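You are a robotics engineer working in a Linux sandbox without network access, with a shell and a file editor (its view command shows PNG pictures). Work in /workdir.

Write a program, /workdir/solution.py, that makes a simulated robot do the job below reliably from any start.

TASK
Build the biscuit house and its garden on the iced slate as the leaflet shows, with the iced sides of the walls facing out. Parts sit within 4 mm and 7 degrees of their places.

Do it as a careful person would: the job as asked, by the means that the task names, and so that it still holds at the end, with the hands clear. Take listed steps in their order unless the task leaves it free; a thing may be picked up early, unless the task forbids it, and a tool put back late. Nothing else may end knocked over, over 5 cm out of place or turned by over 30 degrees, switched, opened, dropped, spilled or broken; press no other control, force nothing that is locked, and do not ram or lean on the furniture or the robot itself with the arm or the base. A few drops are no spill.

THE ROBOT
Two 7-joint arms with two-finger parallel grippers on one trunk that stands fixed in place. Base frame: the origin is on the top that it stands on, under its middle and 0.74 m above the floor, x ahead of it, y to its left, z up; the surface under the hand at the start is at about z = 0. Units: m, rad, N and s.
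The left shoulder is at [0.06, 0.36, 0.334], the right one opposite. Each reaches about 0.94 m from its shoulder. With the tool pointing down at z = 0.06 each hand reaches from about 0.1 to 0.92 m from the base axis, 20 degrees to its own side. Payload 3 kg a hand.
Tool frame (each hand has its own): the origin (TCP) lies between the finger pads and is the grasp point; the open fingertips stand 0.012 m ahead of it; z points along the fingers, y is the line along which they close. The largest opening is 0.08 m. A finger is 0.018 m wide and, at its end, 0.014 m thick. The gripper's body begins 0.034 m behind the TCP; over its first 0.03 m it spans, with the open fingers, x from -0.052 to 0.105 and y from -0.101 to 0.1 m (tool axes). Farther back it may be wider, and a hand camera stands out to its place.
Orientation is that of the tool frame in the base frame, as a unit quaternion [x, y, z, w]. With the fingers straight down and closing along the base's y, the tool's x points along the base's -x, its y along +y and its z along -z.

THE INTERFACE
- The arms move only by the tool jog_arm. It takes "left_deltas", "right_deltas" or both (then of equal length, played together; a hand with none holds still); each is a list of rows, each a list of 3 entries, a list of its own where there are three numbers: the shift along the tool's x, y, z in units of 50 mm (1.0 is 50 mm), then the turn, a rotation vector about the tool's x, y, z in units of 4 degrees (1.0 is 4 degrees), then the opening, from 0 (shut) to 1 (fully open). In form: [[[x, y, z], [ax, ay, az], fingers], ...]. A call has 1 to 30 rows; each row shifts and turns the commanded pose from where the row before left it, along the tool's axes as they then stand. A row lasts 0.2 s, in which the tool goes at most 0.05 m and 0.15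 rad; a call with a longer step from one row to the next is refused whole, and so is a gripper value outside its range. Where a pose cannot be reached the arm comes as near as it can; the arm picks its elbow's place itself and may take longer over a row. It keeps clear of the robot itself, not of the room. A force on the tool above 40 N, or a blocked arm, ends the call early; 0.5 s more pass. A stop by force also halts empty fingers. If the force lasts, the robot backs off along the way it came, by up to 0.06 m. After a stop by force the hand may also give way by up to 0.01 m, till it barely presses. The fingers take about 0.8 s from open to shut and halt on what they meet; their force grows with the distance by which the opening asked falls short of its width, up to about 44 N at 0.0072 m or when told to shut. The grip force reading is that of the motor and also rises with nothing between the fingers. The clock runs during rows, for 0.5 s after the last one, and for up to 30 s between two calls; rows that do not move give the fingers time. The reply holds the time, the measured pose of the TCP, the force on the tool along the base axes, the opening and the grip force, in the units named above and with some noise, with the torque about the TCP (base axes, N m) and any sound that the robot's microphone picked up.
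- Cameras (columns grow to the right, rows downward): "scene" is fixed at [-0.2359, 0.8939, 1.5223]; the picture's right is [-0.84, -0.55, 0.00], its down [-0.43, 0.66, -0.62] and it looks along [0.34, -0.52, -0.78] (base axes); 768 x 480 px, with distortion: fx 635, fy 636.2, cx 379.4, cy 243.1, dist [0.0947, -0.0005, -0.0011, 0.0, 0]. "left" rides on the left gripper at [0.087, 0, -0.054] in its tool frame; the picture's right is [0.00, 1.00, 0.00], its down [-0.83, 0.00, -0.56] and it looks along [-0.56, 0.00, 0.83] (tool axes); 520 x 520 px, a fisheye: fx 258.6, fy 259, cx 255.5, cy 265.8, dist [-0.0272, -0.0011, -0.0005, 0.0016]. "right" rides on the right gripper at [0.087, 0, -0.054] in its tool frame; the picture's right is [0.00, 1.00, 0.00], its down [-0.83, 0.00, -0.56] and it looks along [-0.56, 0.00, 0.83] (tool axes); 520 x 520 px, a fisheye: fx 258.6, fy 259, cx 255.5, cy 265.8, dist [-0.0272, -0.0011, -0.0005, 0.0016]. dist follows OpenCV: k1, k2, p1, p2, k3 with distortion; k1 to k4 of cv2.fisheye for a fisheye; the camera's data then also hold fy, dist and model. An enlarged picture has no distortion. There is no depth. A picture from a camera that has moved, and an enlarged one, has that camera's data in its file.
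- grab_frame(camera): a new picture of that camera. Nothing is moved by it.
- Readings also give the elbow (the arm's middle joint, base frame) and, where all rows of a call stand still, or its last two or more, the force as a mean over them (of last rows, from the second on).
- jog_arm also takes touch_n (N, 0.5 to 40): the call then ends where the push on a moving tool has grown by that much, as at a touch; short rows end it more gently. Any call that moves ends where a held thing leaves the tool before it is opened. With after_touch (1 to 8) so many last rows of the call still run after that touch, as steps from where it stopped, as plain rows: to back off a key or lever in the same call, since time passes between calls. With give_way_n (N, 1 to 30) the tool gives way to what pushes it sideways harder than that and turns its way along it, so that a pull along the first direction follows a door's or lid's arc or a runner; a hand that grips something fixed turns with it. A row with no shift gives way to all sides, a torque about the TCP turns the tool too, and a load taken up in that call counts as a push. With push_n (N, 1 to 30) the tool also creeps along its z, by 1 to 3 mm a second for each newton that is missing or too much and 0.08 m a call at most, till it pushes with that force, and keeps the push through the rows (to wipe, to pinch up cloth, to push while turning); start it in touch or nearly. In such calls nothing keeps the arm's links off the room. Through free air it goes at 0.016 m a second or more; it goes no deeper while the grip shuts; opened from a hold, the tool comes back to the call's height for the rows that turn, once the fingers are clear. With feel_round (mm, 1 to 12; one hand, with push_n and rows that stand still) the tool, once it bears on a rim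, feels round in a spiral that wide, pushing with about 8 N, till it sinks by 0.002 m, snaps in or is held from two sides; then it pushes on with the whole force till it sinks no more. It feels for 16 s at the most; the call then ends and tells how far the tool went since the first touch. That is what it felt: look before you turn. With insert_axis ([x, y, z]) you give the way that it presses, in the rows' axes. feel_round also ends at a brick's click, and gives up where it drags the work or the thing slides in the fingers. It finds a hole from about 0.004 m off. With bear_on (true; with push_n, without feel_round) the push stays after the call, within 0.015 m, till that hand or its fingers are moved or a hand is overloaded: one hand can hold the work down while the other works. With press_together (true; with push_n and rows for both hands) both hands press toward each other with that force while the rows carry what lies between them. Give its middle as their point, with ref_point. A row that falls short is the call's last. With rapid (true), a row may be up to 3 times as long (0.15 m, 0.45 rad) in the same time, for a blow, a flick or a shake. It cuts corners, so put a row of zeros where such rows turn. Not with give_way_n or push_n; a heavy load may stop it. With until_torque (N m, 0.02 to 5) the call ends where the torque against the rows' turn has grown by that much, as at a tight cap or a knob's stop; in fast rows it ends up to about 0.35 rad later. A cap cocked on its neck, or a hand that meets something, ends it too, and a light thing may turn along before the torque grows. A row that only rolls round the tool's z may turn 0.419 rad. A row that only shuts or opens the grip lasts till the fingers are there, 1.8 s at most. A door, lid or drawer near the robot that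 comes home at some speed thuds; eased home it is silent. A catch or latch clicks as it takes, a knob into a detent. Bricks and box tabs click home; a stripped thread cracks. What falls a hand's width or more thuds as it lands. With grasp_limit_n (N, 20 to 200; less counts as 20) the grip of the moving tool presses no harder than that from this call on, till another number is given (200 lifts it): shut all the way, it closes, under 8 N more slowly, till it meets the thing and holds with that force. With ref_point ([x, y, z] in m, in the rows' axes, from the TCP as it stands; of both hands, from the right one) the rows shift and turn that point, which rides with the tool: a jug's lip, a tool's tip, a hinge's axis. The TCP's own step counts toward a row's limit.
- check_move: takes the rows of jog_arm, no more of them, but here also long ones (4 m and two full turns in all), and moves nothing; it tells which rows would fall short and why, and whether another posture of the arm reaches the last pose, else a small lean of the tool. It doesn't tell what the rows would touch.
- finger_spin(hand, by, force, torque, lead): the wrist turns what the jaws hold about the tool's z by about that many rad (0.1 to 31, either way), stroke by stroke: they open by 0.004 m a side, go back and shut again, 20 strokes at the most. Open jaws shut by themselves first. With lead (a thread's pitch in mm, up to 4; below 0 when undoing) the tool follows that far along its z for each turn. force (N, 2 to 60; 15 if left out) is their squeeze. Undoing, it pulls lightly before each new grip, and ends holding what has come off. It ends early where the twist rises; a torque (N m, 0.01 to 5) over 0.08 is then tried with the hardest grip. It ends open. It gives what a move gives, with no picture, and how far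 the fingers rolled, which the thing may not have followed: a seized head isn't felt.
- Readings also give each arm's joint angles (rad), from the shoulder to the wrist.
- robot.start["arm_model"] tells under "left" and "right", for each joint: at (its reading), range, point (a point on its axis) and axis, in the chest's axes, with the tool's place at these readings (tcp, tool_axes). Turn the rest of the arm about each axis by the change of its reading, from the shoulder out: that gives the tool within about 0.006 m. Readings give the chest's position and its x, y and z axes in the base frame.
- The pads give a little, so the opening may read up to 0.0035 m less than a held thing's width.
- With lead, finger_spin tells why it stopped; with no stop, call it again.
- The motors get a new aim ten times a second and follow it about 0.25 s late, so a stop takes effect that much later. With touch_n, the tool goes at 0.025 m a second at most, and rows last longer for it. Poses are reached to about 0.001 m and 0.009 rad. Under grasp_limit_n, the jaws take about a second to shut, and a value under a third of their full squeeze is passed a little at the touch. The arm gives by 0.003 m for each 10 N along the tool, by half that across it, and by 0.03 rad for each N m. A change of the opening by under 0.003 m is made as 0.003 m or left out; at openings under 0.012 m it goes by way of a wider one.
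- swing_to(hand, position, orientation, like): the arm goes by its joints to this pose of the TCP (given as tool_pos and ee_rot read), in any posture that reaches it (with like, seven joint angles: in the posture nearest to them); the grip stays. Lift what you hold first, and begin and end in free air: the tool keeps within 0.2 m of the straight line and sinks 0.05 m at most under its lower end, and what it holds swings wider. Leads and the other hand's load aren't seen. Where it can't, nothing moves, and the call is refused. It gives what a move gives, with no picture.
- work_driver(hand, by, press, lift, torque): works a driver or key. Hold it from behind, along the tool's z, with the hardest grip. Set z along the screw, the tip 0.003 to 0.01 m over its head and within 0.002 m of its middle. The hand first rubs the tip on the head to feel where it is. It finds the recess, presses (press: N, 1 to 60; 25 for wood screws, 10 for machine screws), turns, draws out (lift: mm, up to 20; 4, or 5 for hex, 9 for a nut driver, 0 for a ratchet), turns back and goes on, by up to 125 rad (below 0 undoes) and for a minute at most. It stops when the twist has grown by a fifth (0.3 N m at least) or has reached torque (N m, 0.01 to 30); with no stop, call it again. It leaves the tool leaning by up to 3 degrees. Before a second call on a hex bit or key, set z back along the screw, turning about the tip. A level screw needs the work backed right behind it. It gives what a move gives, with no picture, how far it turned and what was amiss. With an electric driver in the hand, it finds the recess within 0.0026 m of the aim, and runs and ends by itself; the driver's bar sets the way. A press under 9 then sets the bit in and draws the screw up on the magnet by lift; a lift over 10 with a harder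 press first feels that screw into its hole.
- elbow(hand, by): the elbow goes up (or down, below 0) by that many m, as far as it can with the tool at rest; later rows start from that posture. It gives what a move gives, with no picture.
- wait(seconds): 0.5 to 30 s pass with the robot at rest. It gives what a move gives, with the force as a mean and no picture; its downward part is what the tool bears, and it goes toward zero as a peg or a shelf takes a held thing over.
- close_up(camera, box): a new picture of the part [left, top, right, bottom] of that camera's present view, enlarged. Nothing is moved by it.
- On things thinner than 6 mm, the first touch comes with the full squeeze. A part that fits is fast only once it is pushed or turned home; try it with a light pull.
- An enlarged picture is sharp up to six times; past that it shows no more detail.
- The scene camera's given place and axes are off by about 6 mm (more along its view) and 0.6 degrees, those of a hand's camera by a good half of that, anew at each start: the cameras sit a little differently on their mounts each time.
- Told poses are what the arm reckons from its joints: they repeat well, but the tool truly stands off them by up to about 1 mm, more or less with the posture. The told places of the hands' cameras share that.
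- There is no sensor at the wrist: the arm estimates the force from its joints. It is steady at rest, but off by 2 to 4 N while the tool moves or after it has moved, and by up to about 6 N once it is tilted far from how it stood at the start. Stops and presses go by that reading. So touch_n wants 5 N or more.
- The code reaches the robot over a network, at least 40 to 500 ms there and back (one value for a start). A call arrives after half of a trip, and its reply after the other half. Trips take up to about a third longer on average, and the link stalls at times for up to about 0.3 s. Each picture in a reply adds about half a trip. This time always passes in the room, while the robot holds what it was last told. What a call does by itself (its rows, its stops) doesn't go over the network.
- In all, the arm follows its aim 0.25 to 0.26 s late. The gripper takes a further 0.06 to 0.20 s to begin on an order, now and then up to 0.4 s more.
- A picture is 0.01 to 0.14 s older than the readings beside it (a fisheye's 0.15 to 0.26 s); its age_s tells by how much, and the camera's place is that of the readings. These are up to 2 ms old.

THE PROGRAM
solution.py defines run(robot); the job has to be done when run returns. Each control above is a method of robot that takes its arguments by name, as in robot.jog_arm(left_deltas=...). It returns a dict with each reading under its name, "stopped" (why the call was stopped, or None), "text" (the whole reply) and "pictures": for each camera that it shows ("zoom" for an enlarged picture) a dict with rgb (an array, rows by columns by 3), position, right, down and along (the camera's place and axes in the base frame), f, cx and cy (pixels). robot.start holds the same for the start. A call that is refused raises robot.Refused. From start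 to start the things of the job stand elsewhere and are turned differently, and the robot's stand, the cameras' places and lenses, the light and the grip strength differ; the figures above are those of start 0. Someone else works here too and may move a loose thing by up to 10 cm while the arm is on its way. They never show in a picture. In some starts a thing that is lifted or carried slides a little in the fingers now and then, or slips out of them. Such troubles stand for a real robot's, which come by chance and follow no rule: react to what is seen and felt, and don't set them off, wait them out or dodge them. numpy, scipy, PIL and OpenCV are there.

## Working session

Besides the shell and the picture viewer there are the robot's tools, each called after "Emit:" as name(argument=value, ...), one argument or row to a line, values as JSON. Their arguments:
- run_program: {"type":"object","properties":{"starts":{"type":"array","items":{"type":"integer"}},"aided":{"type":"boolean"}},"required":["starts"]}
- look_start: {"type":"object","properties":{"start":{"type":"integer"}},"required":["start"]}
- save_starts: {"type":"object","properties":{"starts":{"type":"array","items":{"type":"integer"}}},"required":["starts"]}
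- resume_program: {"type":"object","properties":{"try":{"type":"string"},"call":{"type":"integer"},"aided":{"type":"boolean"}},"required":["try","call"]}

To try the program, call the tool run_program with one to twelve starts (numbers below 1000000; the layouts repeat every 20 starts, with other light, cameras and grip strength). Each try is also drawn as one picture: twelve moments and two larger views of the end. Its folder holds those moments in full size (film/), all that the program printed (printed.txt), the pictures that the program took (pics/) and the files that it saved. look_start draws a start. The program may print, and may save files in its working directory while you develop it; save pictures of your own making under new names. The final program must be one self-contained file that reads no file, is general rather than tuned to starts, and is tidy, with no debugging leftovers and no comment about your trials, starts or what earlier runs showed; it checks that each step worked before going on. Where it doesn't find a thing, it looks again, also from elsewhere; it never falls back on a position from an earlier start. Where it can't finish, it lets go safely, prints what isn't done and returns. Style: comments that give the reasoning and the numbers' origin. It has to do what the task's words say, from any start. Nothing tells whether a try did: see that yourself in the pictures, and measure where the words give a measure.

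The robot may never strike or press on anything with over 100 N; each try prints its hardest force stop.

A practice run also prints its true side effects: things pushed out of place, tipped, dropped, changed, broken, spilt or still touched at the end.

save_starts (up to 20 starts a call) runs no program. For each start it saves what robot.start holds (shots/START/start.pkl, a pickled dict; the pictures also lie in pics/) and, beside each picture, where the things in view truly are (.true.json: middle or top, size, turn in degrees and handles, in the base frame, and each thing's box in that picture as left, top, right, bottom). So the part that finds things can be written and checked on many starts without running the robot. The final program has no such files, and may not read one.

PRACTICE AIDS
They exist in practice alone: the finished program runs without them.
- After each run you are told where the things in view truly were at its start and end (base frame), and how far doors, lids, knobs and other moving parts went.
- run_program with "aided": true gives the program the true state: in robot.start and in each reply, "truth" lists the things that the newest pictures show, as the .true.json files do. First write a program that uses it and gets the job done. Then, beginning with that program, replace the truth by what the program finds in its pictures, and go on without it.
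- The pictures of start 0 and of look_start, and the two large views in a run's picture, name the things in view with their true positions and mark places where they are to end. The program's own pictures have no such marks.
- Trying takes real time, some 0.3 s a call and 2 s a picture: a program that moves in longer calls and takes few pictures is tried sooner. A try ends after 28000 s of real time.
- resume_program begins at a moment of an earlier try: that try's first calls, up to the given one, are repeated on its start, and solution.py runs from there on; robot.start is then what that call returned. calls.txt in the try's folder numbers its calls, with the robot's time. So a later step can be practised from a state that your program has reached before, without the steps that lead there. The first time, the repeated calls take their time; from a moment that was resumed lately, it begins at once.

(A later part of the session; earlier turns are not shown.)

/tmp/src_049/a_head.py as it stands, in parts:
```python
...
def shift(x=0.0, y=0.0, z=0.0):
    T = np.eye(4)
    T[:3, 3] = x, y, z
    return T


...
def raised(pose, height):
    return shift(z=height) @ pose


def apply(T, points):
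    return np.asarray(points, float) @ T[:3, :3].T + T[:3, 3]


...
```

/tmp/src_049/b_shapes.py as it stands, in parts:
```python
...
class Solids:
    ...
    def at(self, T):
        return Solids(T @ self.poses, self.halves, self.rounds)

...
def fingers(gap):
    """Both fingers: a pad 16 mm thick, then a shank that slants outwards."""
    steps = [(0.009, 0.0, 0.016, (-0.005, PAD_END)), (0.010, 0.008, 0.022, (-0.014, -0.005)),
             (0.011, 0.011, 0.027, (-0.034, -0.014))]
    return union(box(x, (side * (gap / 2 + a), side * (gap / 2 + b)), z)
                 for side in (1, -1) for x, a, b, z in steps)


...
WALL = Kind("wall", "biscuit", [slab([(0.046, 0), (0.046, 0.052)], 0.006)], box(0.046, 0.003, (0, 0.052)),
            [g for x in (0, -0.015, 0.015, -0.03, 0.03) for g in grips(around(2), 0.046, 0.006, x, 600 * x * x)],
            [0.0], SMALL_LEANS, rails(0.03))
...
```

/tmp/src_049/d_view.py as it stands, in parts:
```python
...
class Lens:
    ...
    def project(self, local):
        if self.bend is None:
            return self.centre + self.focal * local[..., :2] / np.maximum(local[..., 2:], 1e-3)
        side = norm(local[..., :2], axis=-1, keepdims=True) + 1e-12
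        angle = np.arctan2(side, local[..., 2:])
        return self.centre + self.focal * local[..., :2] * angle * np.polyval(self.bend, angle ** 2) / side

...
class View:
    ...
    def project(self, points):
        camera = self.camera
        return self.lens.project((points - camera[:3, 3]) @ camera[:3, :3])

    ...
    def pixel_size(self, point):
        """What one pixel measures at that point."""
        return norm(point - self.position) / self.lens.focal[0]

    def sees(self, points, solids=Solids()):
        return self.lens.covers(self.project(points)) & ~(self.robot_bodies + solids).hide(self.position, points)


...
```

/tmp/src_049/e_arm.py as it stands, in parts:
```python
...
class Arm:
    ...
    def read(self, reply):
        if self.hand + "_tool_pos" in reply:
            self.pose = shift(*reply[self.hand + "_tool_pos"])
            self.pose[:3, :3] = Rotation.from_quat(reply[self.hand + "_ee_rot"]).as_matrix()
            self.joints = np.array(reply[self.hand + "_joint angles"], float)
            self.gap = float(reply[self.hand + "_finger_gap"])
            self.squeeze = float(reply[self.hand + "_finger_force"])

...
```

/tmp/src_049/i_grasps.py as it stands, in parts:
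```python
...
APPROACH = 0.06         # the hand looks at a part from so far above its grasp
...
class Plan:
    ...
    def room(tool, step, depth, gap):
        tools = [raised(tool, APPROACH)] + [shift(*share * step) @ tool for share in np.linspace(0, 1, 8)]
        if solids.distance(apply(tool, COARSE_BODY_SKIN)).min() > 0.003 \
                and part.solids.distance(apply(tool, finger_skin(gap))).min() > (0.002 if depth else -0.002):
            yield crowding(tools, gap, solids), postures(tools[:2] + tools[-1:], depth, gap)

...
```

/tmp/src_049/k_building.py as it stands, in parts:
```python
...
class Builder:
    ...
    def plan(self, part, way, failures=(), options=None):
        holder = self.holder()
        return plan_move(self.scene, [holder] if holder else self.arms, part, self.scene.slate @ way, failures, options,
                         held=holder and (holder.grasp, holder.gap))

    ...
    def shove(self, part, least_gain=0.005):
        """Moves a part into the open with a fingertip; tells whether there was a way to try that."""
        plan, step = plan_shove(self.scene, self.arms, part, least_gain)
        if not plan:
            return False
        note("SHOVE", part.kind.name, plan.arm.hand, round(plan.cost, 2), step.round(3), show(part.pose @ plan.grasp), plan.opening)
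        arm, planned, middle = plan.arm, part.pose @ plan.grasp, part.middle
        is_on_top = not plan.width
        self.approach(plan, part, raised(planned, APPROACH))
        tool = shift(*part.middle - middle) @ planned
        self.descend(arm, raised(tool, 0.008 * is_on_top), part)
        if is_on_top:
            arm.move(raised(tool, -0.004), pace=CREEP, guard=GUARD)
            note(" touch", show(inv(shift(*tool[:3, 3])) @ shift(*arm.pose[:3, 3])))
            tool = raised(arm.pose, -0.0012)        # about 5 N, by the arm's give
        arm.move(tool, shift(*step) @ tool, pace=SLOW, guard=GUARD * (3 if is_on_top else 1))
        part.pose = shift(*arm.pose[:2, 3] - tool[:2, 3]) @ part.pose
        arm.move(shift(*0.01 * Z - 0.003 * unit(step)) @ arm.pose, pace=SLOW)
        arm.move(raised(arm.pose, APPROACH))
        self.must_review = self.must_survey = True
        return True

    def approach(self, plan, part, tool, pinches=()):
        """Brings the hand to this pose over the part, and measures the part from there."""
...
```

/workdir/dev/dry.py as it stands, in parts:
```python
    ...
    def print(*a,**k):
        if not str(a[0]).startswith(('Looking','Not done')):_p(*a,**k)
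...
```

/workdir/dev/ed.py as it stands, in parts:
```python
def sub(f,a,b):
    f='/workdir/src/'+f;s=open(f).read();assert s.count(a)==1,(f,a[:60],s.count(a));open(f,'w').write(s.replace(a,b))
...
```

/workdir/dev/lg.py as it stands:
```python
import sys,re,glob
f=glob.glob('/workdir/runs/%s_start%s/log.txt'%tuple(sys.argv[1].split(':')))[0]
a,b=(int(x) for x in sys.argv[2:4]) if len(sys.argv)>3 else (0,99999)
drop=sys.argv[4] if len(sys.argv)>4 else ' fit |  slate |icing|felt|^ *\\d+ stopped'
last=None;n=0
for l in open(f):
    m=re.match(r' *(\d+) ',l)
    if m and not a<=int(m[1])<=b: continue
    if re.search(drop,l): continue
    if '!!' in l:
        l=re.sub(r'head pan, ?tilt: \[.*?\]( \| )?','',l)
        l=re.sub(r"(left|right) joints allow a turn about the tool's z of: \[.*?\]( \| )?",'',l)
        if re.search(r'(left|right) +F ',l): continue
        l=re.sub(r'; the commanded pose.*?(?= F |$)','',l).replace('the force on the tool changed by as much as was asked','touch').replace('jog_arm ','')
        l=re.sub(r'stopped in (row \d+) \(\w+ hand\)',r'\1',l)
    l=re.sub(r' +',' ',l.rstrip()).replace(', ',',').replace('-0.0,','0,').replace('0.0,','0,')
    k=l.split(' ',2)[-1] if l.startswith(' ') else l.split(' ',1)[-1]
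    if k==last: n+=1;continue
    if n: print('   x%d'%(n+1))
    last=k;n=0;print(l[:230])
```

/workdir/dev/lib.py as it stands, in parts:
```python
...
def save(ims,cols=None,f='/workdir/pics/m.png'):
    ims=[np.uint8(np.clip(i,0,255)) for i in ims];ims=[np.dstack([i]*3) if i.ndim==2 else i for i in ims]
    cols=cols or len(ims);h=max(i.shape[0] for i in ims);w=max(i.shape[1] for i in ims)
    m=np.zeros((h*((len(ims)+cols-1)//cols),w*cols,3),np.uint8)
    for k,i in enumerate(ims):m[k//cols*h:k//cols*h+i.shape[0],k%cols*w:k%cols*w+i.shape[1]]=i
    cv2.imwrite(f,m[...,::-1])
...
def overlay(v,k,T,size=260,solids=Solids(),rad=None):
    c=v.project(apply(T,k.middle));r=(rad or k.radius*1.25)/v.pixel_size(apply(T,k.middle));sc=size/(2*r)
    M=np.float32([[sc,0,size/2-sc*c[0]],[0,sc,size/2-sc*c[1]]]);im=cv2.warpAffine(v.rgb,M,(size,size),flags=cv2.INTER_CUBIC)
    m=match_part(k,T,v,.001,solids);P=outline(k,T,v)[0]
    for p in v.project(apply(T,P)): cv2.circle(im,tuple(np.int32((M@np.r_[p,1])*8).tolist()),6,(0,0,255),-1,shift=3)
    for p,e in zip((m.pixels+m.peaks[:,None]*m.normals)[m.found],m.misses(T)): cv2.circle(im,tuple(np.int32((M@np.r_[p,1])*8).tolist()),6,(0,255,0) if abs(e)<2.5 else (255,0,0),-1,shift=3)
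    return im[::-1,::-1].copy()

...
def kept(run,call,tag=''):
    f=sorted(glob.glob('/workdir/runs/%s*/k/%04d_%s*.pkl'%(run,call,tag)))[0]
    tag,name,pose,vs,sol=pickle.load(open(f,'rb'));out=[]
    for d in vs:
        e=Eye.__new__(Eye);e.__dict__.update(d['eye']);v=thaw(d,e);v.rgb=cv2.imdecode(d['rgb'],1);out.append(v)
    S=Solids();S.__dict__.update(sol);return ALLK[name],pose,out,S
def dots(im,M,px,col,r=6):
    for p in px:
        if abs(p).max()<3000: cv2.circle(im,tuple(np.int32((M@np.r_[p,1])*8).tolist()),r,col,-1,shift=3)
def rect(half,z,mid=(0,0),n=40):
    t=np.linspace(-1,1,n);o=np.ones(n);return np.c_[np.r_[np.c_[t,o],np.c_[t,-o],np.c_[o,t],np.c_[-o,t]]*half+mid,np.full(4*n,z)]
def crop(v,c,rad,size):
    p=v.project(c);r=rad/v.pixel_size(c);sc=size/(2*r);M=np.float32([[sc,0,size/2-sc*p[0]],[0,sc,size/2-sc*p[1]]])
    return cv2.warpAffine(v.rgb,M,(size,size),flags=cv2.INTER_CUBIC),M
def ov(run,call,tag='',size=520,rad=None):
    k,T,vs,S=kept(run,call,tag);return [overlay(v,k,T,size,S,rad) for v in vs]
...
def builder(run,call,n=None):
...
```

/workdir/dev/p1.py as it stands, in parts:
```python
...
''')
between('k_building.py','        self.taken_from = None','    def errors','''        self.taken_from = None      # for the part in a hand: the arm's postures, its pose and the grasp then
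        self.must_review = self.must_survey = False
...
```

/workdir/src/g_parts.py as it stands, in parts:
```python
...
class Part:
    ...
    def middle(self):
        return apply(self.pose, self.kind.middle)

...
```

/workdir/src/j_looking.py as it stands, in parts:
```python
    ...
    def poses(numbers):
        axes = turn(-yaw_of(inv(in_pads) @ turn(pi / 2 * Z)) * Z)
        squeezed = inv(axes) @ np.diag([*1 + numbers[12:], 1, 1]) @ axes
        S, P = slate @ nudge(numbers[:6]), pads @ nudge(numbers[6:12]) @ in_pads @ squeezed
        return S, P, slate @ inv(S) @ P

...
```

View /workdir/runs/049_start157/film.png

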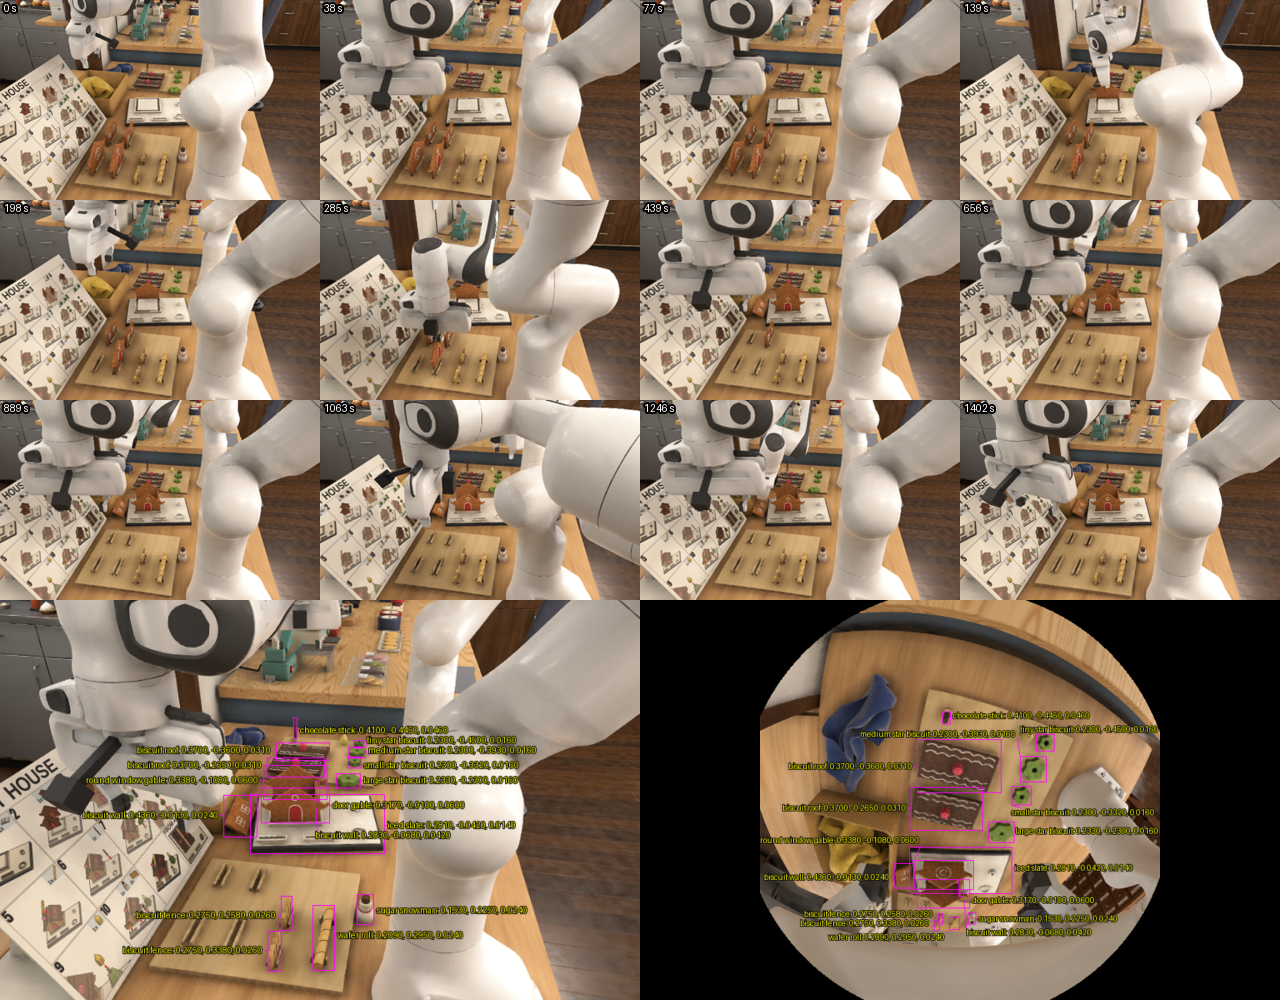

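```bash
cd /workdir && export OMP_NUM_THREADS=1 && python dev/lg.py 049:157 354 410 | cut -c1-200 | grep -v "JUDGE\|remeas" | head -30; awk '$1>=355 && $1<=362' runs/049_start157/trace.txt | cut -c1-260; ls runs/049_start157/k | tail -32 | head -12; cat > /tmp/v.py <<'E'
exec(open('/workdir/dev/lib.py').read())
R='049_start157'
ims=ov(R,357,'confirm',400,.08)+ov(R,305,'confirm',400,.08)
k,T,vs,S=kept(R,409,'survey');b,P=builder(R,409)
w=[p for p in b.scene.parts if p.kind is WALL and not p.place][0];print(w.pose,w.middle,b.scene.room.poses[:,:3,3]-b.scene.room.halves)
vs=sorted((v for v in vs if v.sees(w.middle[None])[0]),key=lambda v:v.pixel_size(w.middle))[:6]
ims+=[overlay(v,WALL,w.pose,400,rad=.08) for v in vs]
save(ims,4)
E
python /tmp/v.py
```

```text
 354 fallen wall 0.69 [ 0.434 -0.014 0.025] [-0.8 -0.14 -0.58]
 354 fallen wall 0.67 [ 0.434 -0.014 0.026] [-0.84 -0.12 -0.53]
 354 fallen wall 0.64 [ 0.435 -0.013 0.025] [0.81 0.1 0.57]
 354 fallen wall 0.62 [ 0.436 -0.014 0.024] [0.85 0.09 0.52]
 354 == FILL wall clock 622.6 real 805
 354 SHOVE wall right 3.5 [0. 0.06 0. ] [447.2 -108.8 85.6 149.7 14.4 24.9] 0.08
 357 confirm wall 0.21 0.5 [0.3 5.1 0.2 6.7 -0.3 -0.2]
 377 loose 0.8 0.8 [0.2 0.4 -1.6 0.5 0.0 -0.5]
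 409 fallen wall 0.7 [ 0.434 -0.013 0.024] [-0.8 -0.14 -0.59]
 409 fallen wall 0.67 [ 0.434 -0.013 0.025] [-0.8 -0.1 -0.59]
 409 fallen wall 0.63 [ 0.435 -0.012 0.024] [0.83 0.08 0.55]
 409 fallen wall 0.61 [ 0.436 -0.014 0.024] [0.85 0.1 0.51]
 409 == FILL wall clock 739.9 real 969
 409 SHOVE wall right 3.46 [0. 0.06 0. ] [447.2 -108.6 86.0 149.7 14.4 24.9] 0.08
355 655.7 873 swing_to right [446.8 -110.5 239.8 150.0 14.3 24.7] [ 0.344 -0.091  0.398  2.456 -0.693  0.935 -2.126] [ 0.2994 -0.0891  0.4453  2.4509 -0.6921  0.9377 -2.1239] 0.08 [2.6, -1.6, 2.0] []
356 658.0 875 jog_arm right [447.8 -107.9 146.1 149.4 14.3 25.1] [ 0.34   0.15   0.384  2.447 -0.935  0.838 -1.868] None 0.08 [2.6, -1.6, 3.1] []
357 658.0 876 close_up right [447.8 -107.9 146.1 149.4 14.3 25.1] [ 0.34   0.15   0.384  2.447 -0.935  0.838 -1.868] None 0.08 None 
358 662.3 879 jog_arm right [448.6 -108.1 83.5 149.8 14.3 25.0] [ 0.318  0.328  0.382  2.405 -1.114  0.799 -1.696] None 0.08 [3.0, -0.2, 2.9] []
359 666.1 881 jog_arm right [448.7 -49.3 83.9 149.8 14.3 25.0] [ 0.387  0.419  0.422  2.265 -1.049  0.895 -1.696] None 0.08 [1.9, -3.0, 2.2] []
360 667.4 882 jog_arm right [448.2 -52.0 93.4 150.0 14.3 25.0] [ 0.379  0.389  0.429  2.281 -1.03   0.897 -1.717] None 0.08 [3.3, -1.7, 2.1] []
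361 668.5 883 jog_arm right [448.6 -51.7 153.7 150.0 14.3 25.0] [ 0.347  0.236  0.478  2.311 -0.892  0.939 -1.85 ] None 0.08 [2.9, -1.7, 0.9] []
362 669.9 884 jog_arm right [448.9 -51.4 239.9 150.0 14.3 25.0] [ 0.328  0.044  0.515  2.299 -0.705  1.035 -2.047] None 0.08 [2.8, -1.9, 1.4] []
0432_remeasure4_wall.pkl
0464_state.pkl
0464_survey_wall.pkl
0467_confirm_wall.pkl
0487_remeasure-42_doorgable.pkl
0487_remeasure-42_roundwindowgable.pkl
0487_remeasure4_wall.pkl
0519_state.pkl
0519_survey_wall.pkl
0522_confirm_wall.pkl
0542_remeasure-42_doorgable.pkl
0542_remeasure-42_roundwindowgable.pkl
[[-0.0305  0.6957 -0.7177  0.4532]
 [ 0.9896 -0.08   -0.1195 -0.01  ]
 [-0.1405 -0.7139 -0.686   0.0441]
 [ 0.      0.      0.      1.    ]] [ 0.4346 -0.0131  0.0263] [[-0.549  -1.583   0.    ]
 [-0.549  -1.583   0.    ]
 [ 0.651  -1.583   0.    ]
 [ 0.451  -1.583   0.54  ]
 [ 0.511  -1.583   0.42  ]
 [ 0.501  -0.493   0.    ]
 [ 0.541  -0.343   0.    ]
 [ 0.461  -0.253   0.    ]
 [ 0.5574  0.037  -0.0475]
 [-1.2    -1.2    -0.1   ]]
```

View /workdir/pics/m.png

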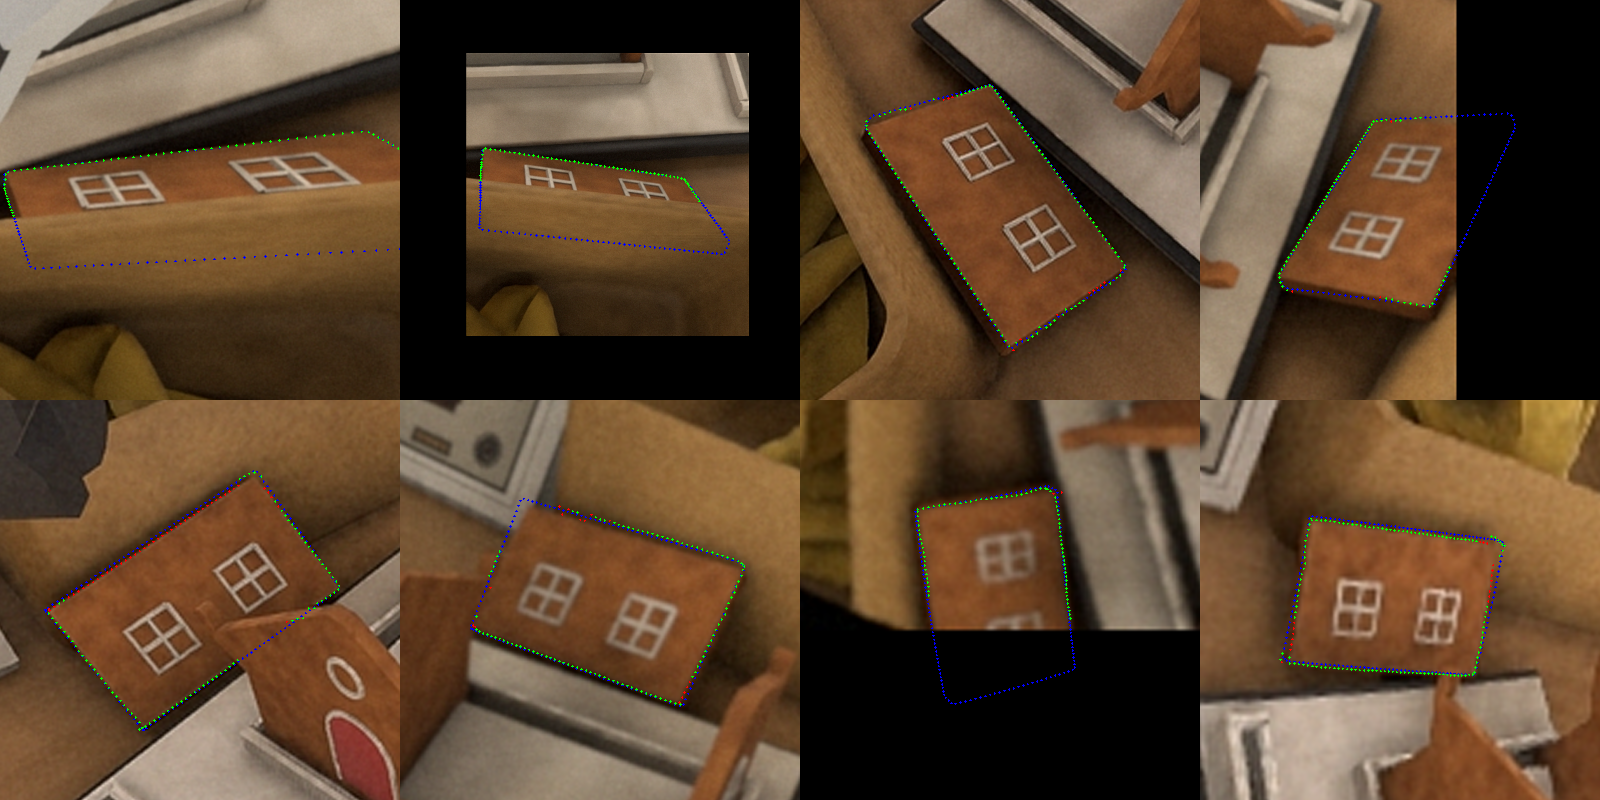

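```bash
cd /workdir && export OMP_NUM_THREADS=1 && cat > /tmp/e.py <<'E'
exec(open('/workdir/dev/ed.py').read())
sub('k_building.py','''        arm, planned, middle = plan.arm, part.pose @ plan.grasp, part.middle
        is_on_top = not plan.width
        self.approach(plan, part, raised(planned, APPROACH))
        tool = shift(*part.middle - middle) @ planned
''','''        arm, pose, planned, is_on_top = plan.arm, part.pose, part.pose @ plan.grasp, not plan.width
        touched = min(part.kind.mesh.points, key=fingers(plan.opening).at(plan.grasp).distance)
        self.approach(plan, part, raised(planned, APPROACH))
        self.scene.dead_ends.append((arm, planned))     # should the part stay where it is
        tool = shift(*apply(part.pose - pose, part.kind.middle if is_on_top else touched)) @ planned
''')
E
python /tmp/e.py; grep -n "def apply" -A3 src/a_head.py; python dev/lg.py 049:160 0 100000 'held|pinch|slate|exact|fit |remeasure|loose|JUDGE|watcher' | cut -c1-170 | grep -A12 "PLAN snowman" | tail -30; ls runs/049_start160/k | grep survey; python dev/lg.py 049:152 0 100000 'held|pinch|slate|exact|fit |loose|watcher' | cut -c1-170 | grep  "large star\|MEND\|stick\|medium" | head -60
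```

```text
63:def apply(T, points):
64-    return np.asarray(points, float) @ T[:3, :3].T + T[:3, 3]
65-
66-
 992 PLAN snowman right 0.44 [1.2 -0.0 40.9 0.0 -160.0 -0.0]
 995 confirm snowman 0.58 1.0 [3.6 -3.1 0.2 0.3 -0.4 -0.8]
 999 grip 0.019 0.02 [-0.1 -0.5 -0.1 0.1 -0.2 -0.3]
1005 SLIP at swing_to right [396.5 -336.6 242.0 11.7 -159.5 2.3] other [340.9 513.3 403.1 -43.9 172.1 0.7] clock 1679.8
1005 TROUBLE the snowman slipped out of the fingers
1020 stick 0.0 [ 0. -0. 66.]
1052 fallen snowman 0.61 [ 0.329 -0.05 0.103] [-0.8 0.55 -0.23]
1052 fallen snowman 0.59 [ 0.34 -0.049 0.11 ] [-0.55 0.74 0.38]
1052 fallen snowman 0.58 [ 0.336 -0.05 0.109] [-0.75 0.65 0.13]
1052 fallen snowman 0.58 [ 0.333 -0.056 0.101] [-0.9 0.25 -0.36]
1052 fallen snowman 0.58 [ 0.318 -0.058 0.093] [-0.04 0.96 0.27]
1052 fallen snowman 0.57 [ 0.331 -0.056 0.101] [-0.84 -0.1 -0.54]
1084 fallen snowman 0.56 [ 0.34 -0.049 0.11 ] [-0.52 0.76 0.39]
0058_survey_wall.pkl
0439_survey_wall.pkl
0517_survey_wall.pkl
0765_survey_wall.pkl
0819_survey_wall.pkl
1052_survey_wall.pkl
1129_survey_wall.pkl
1206_survey_wall.pkl
 389 == FILL chocolate stick clock 740.9 real 878
 389 PLAN chocolate stick right 0.57 [1.2 0.0 63.9 -0.0 -160.0 0.0]
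 395 confirm chocolate stick 0.88 1.0 [0.3 0.2 -0.0 0.1 0.0 0.1]
 417 seated chocolate stick [-0.7 -0.0 0.4 -0.2 0.6 -0.2]
 422 remeasure chocolate stick 1.0 [-0.7 -0.0 -1.1 -0.2 -0.7 -0.0]
 422 JUDGE chocolate stick [0.5 0.4 -1.1 -0.9 0.0 -150.0] [0.0016 0.0121] True
 422 == FILL large star clock 804.5 real 961
 422 PLAN large star left 3.93 [0.3 0.5 15.4 85.6 -148.2 7.5]
 432 confirm large star 0.81 1.0 [-0.3 -0.4 0.0 0.1 -0.3 -0.3]
 451 stick 0.9 [ 1.2 0.8 65.8]
 459 seated large star [-0.3 -0.2 0.3 0.1 0.3 -0.1]
 464 stick 0.92 [ 0.6 0.3 65.2]
 464 remeasure large star 0.97 [-1.0 -1.0 -1.0 0.1 0.1 -15.0]
 464 JUDGE large star [1.3 -0.4 -1.0 -0.1 0.2 105.0] [0.0017 0.2611] False
 481 stick 0.84 [ 0.3 0.3 64.9]
 481 remeasure large star 0.95 [-0.9 -0.7 -1.2 -0.0 -0.2 -15.1]
 481 JUDGE large star [1.1 -0.4 -1.2 0.2 -0.1 104.9] [0.0017 0.2634] False
 481 == FILL large star clock 934.4 real 1108
 481 MEND large star [0.0017 0.2634] None
 481 JUDGE large star [1.1 -0.4 -1.2 0.2 -0.1 104.9] [0.0017 0.2634] True
 481 == FILL medium star clock 934.4 real 1114
 481 SHOVE medium star right 1.09 [0.058 0.016 0. ] [263.6 -470.2 33.3 13.8 -138.4 -5.5] 0.08
 484 confirm medium star 0.82 0.98 [-0.7 0.3 -0.1 -0.2 -0.3 0.5]
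 504 stick 0.85 [ 0.3 0.3 64.9]
 504 remeasure large star 0.95 [-0.9 -0.7 -1.2 -0.0 -0.2 -15.1]
 504 JUDGE large star [1.1 -0.4 -1.2 0.2 -0.2 104.9] [0.0017 0.2633] True
 536 == FILL medium star clock 1049.1 real 1244
 536 PLAN medium star right 4.21 [0.9 1.5 16.9 76.4 -132.3 20.5]
 539 confirm medium star 0.8 0.96 [-0.3 -0.0 -0.0 -0.1 -0.2 0.5]
 555 stick 0.92 [ 0.4 -0.2 64.9]
 563 seated medium star [-0.3 0.5 -0.3 -0.5 -0.2 -0.5]
 568 stick 0.94 [ 0.8 0.5 64.8]
 568 remeasure medium star 0.73 [-0.2 0.6 -1.0 -0.1 0.1 -0.9]
 568 JUDGE medium star [0.6 -0.2 -1.0 -0.0 0.1 -120.9] [0.0012 0.0164] True
 595 stick 0.92 [ 0.2 0.3 65. ]
 606 stick 0.84 [-0.1 0.9 65. ]
 631 stick 1.0 [ 1. 0.8 64.6]
 642 stick 0.98 [ 0.5 0.7 64.5]
 660 stick 0.99 [ 0. -0. 64.8]
 660 remeasure large star 0.96 [-1.1 -0.7 -1.2 -0.3 0.2 -15.1]
 660 JUDGE large star [1.2 -0.6 -1.2 -0.3 -0.2 104.9] [0.0018 0.2631] True
 660 remeasure medium star 0.7 [0.4 0.6 -0.5 -0.4 0.0 -1.0]
 660 JUDGE medium star [0.3 -0.6 -0.5 -0.3 0.5 -121.0] [0.0009 0.0186] True
 692 stick 0.78 [ 0.6 -0.5 64.8]
 738 stick 0.0 [-0. -0. 66.]
 738 remeasure large star 0.95 [-1.2 -0.8 -1.2 -0.2 0.0 -15.0]
 738 JUDGE large star [1.2 -0.6 -1.2 -0.1 -0.2 105.0] [0.0018 0.2621] True
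 738 remeasure medium star 0.73 [0.4 0.5 -0.6 -0.3 0.1 -0.8]
 738 JUDGE medium star [0.2 -0.6 -0.6 -0.1 0.3 -120.8] [0.0009 0.0143] True
 898 stick 0.0 [ 0. -0. 66.]
 898 remeasure large star 0.94 [-1.0 -0.8 -1.2 -0.1 -0.1 -14.9]
 898 JUDGE large star [1.2 -0.5 -1.2 0.1 -0.1 105.1] [0.0018 0.2594] True
 898 remeasure medium star 0.7 [0.3 0.5 -0.5 -0.4 0.2 -0.4]
 898 JUDGE medium star [0.3 -0.5 -0.5 0.0 0.5 -120.4] [0.0008 0.0105] True
```

View /workdir/runs/049_start160/film.png

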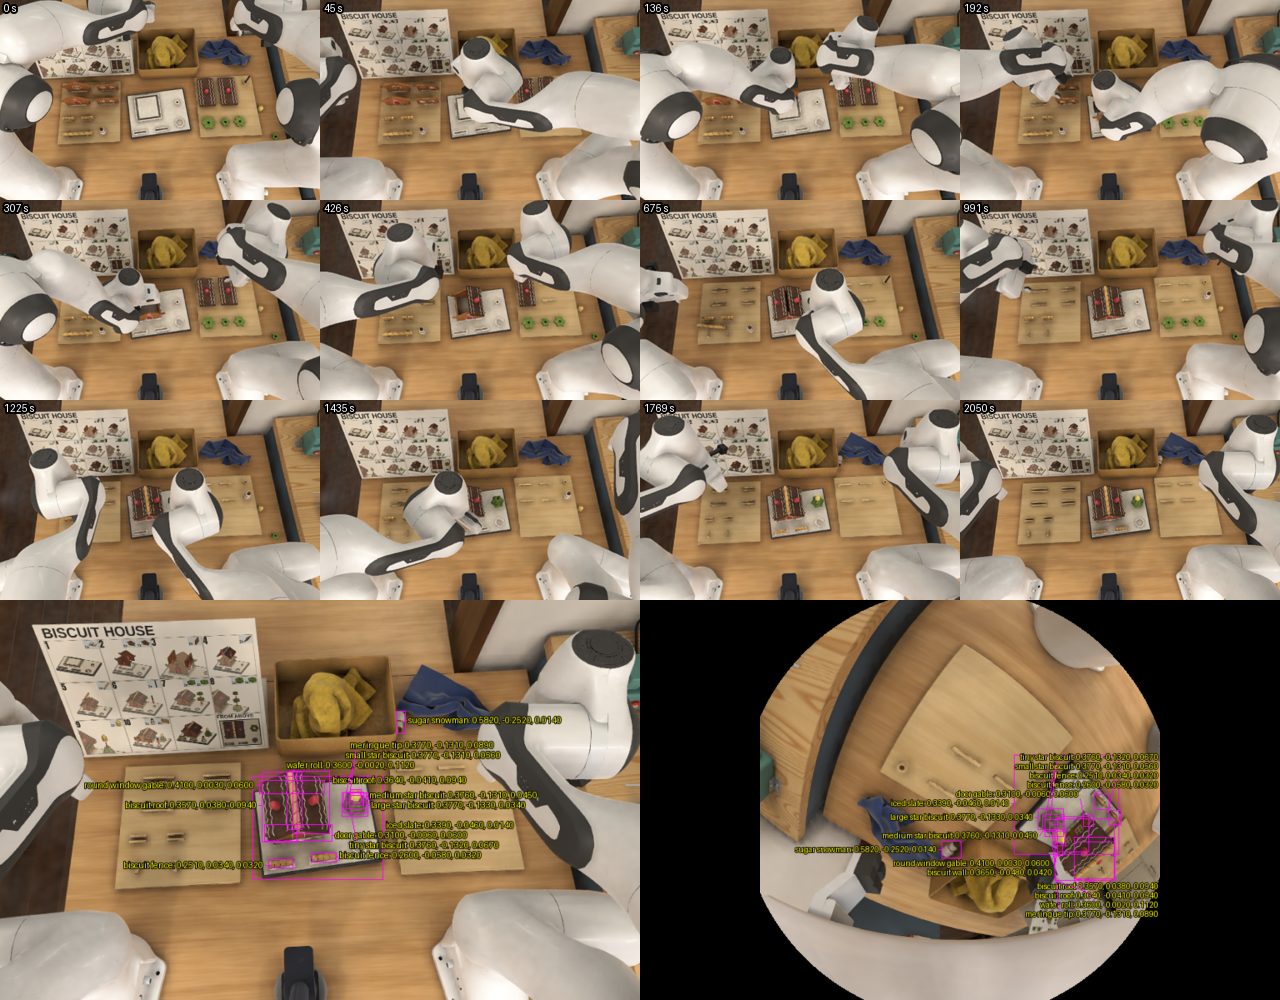

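```bash
cd /workdir && export OMP_NUM_THREADS=1 && grep -n "^BENCH\|^CELL" src/*.py; cat > /tmp/v.py <<'E'
exec(open('/workdir/dev/lib.py').read())
R='049_start160'
k,T,vs,S=kept(R,1129,'survey');b,P=builder(R,1129)
r=b.scene.room;print(np.c_[r.poses[:,:3,3]-r.halves,r.poses[:,:3,3]+r.halves])
c=np.array([.582,-.252,.014])
vs=sorted((v for v in vs if v.sees(c[None])[0]),key=lambda v:v.pixel_size(c));print(len(vs))
ims=[]
for v in vs[:8]:
    im,M=crop(v,c,.13,400)
    for i in (5,6,7):
        for z in (0,1):dots(im,M,v.project(rect(r.halves[i,:2],2*z*r.halves[i,2],r.poses[i,:2,3])),(255,0,255*z))
    ims.append(im[::-1,::-1])
save(ims,4)
E
python /tmp/v.py
```

```text
src/f_slate.py:89:CELL = 0.003
src/f_slate.py:90:BENCH = np.stack(np.meshgrid(np.arange(0.05, 0.62, CELL), np.arange(-0.64, 0.66, CELL), [0.0],
src/j_looking.py:8:BENCH_VIEWS = [(0.42, 0.27, 0, 58, 0.34), (0.36, 0.30, 90, 68, 0.36), (0.28, 0.40, -175, 72, 0.36),
[[-0.498  -1.58    0.      1.502  -0.589   0.109 ]
 [-0.498  -1.58    0.      1.502  -0.65    0.28  ]
 [ 0.702  -1.58    0.      1.502  -0.41    2.    ]
 [ 0.502  -1.58    0.54    1.502  -0.58    2.    ]
 [ 0.562  -1.58    0.42    1.502  -0.63    2.    ]
 [ 0.552  -0.49    0.      0.752  -0.34    0.045 ]
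 [ 0.592  -0.34    0.      0.752  -0.25    0.045 ]
 [ 0.512  -0.25    0.      0.752   0.04    0.085 ]
 [ 0.6084  0.04   -0.0475  0.7084  0.49    0.2575]
 [-1.2    -1.2    -0.1     1.2     1.2     0.    ]]
6
```

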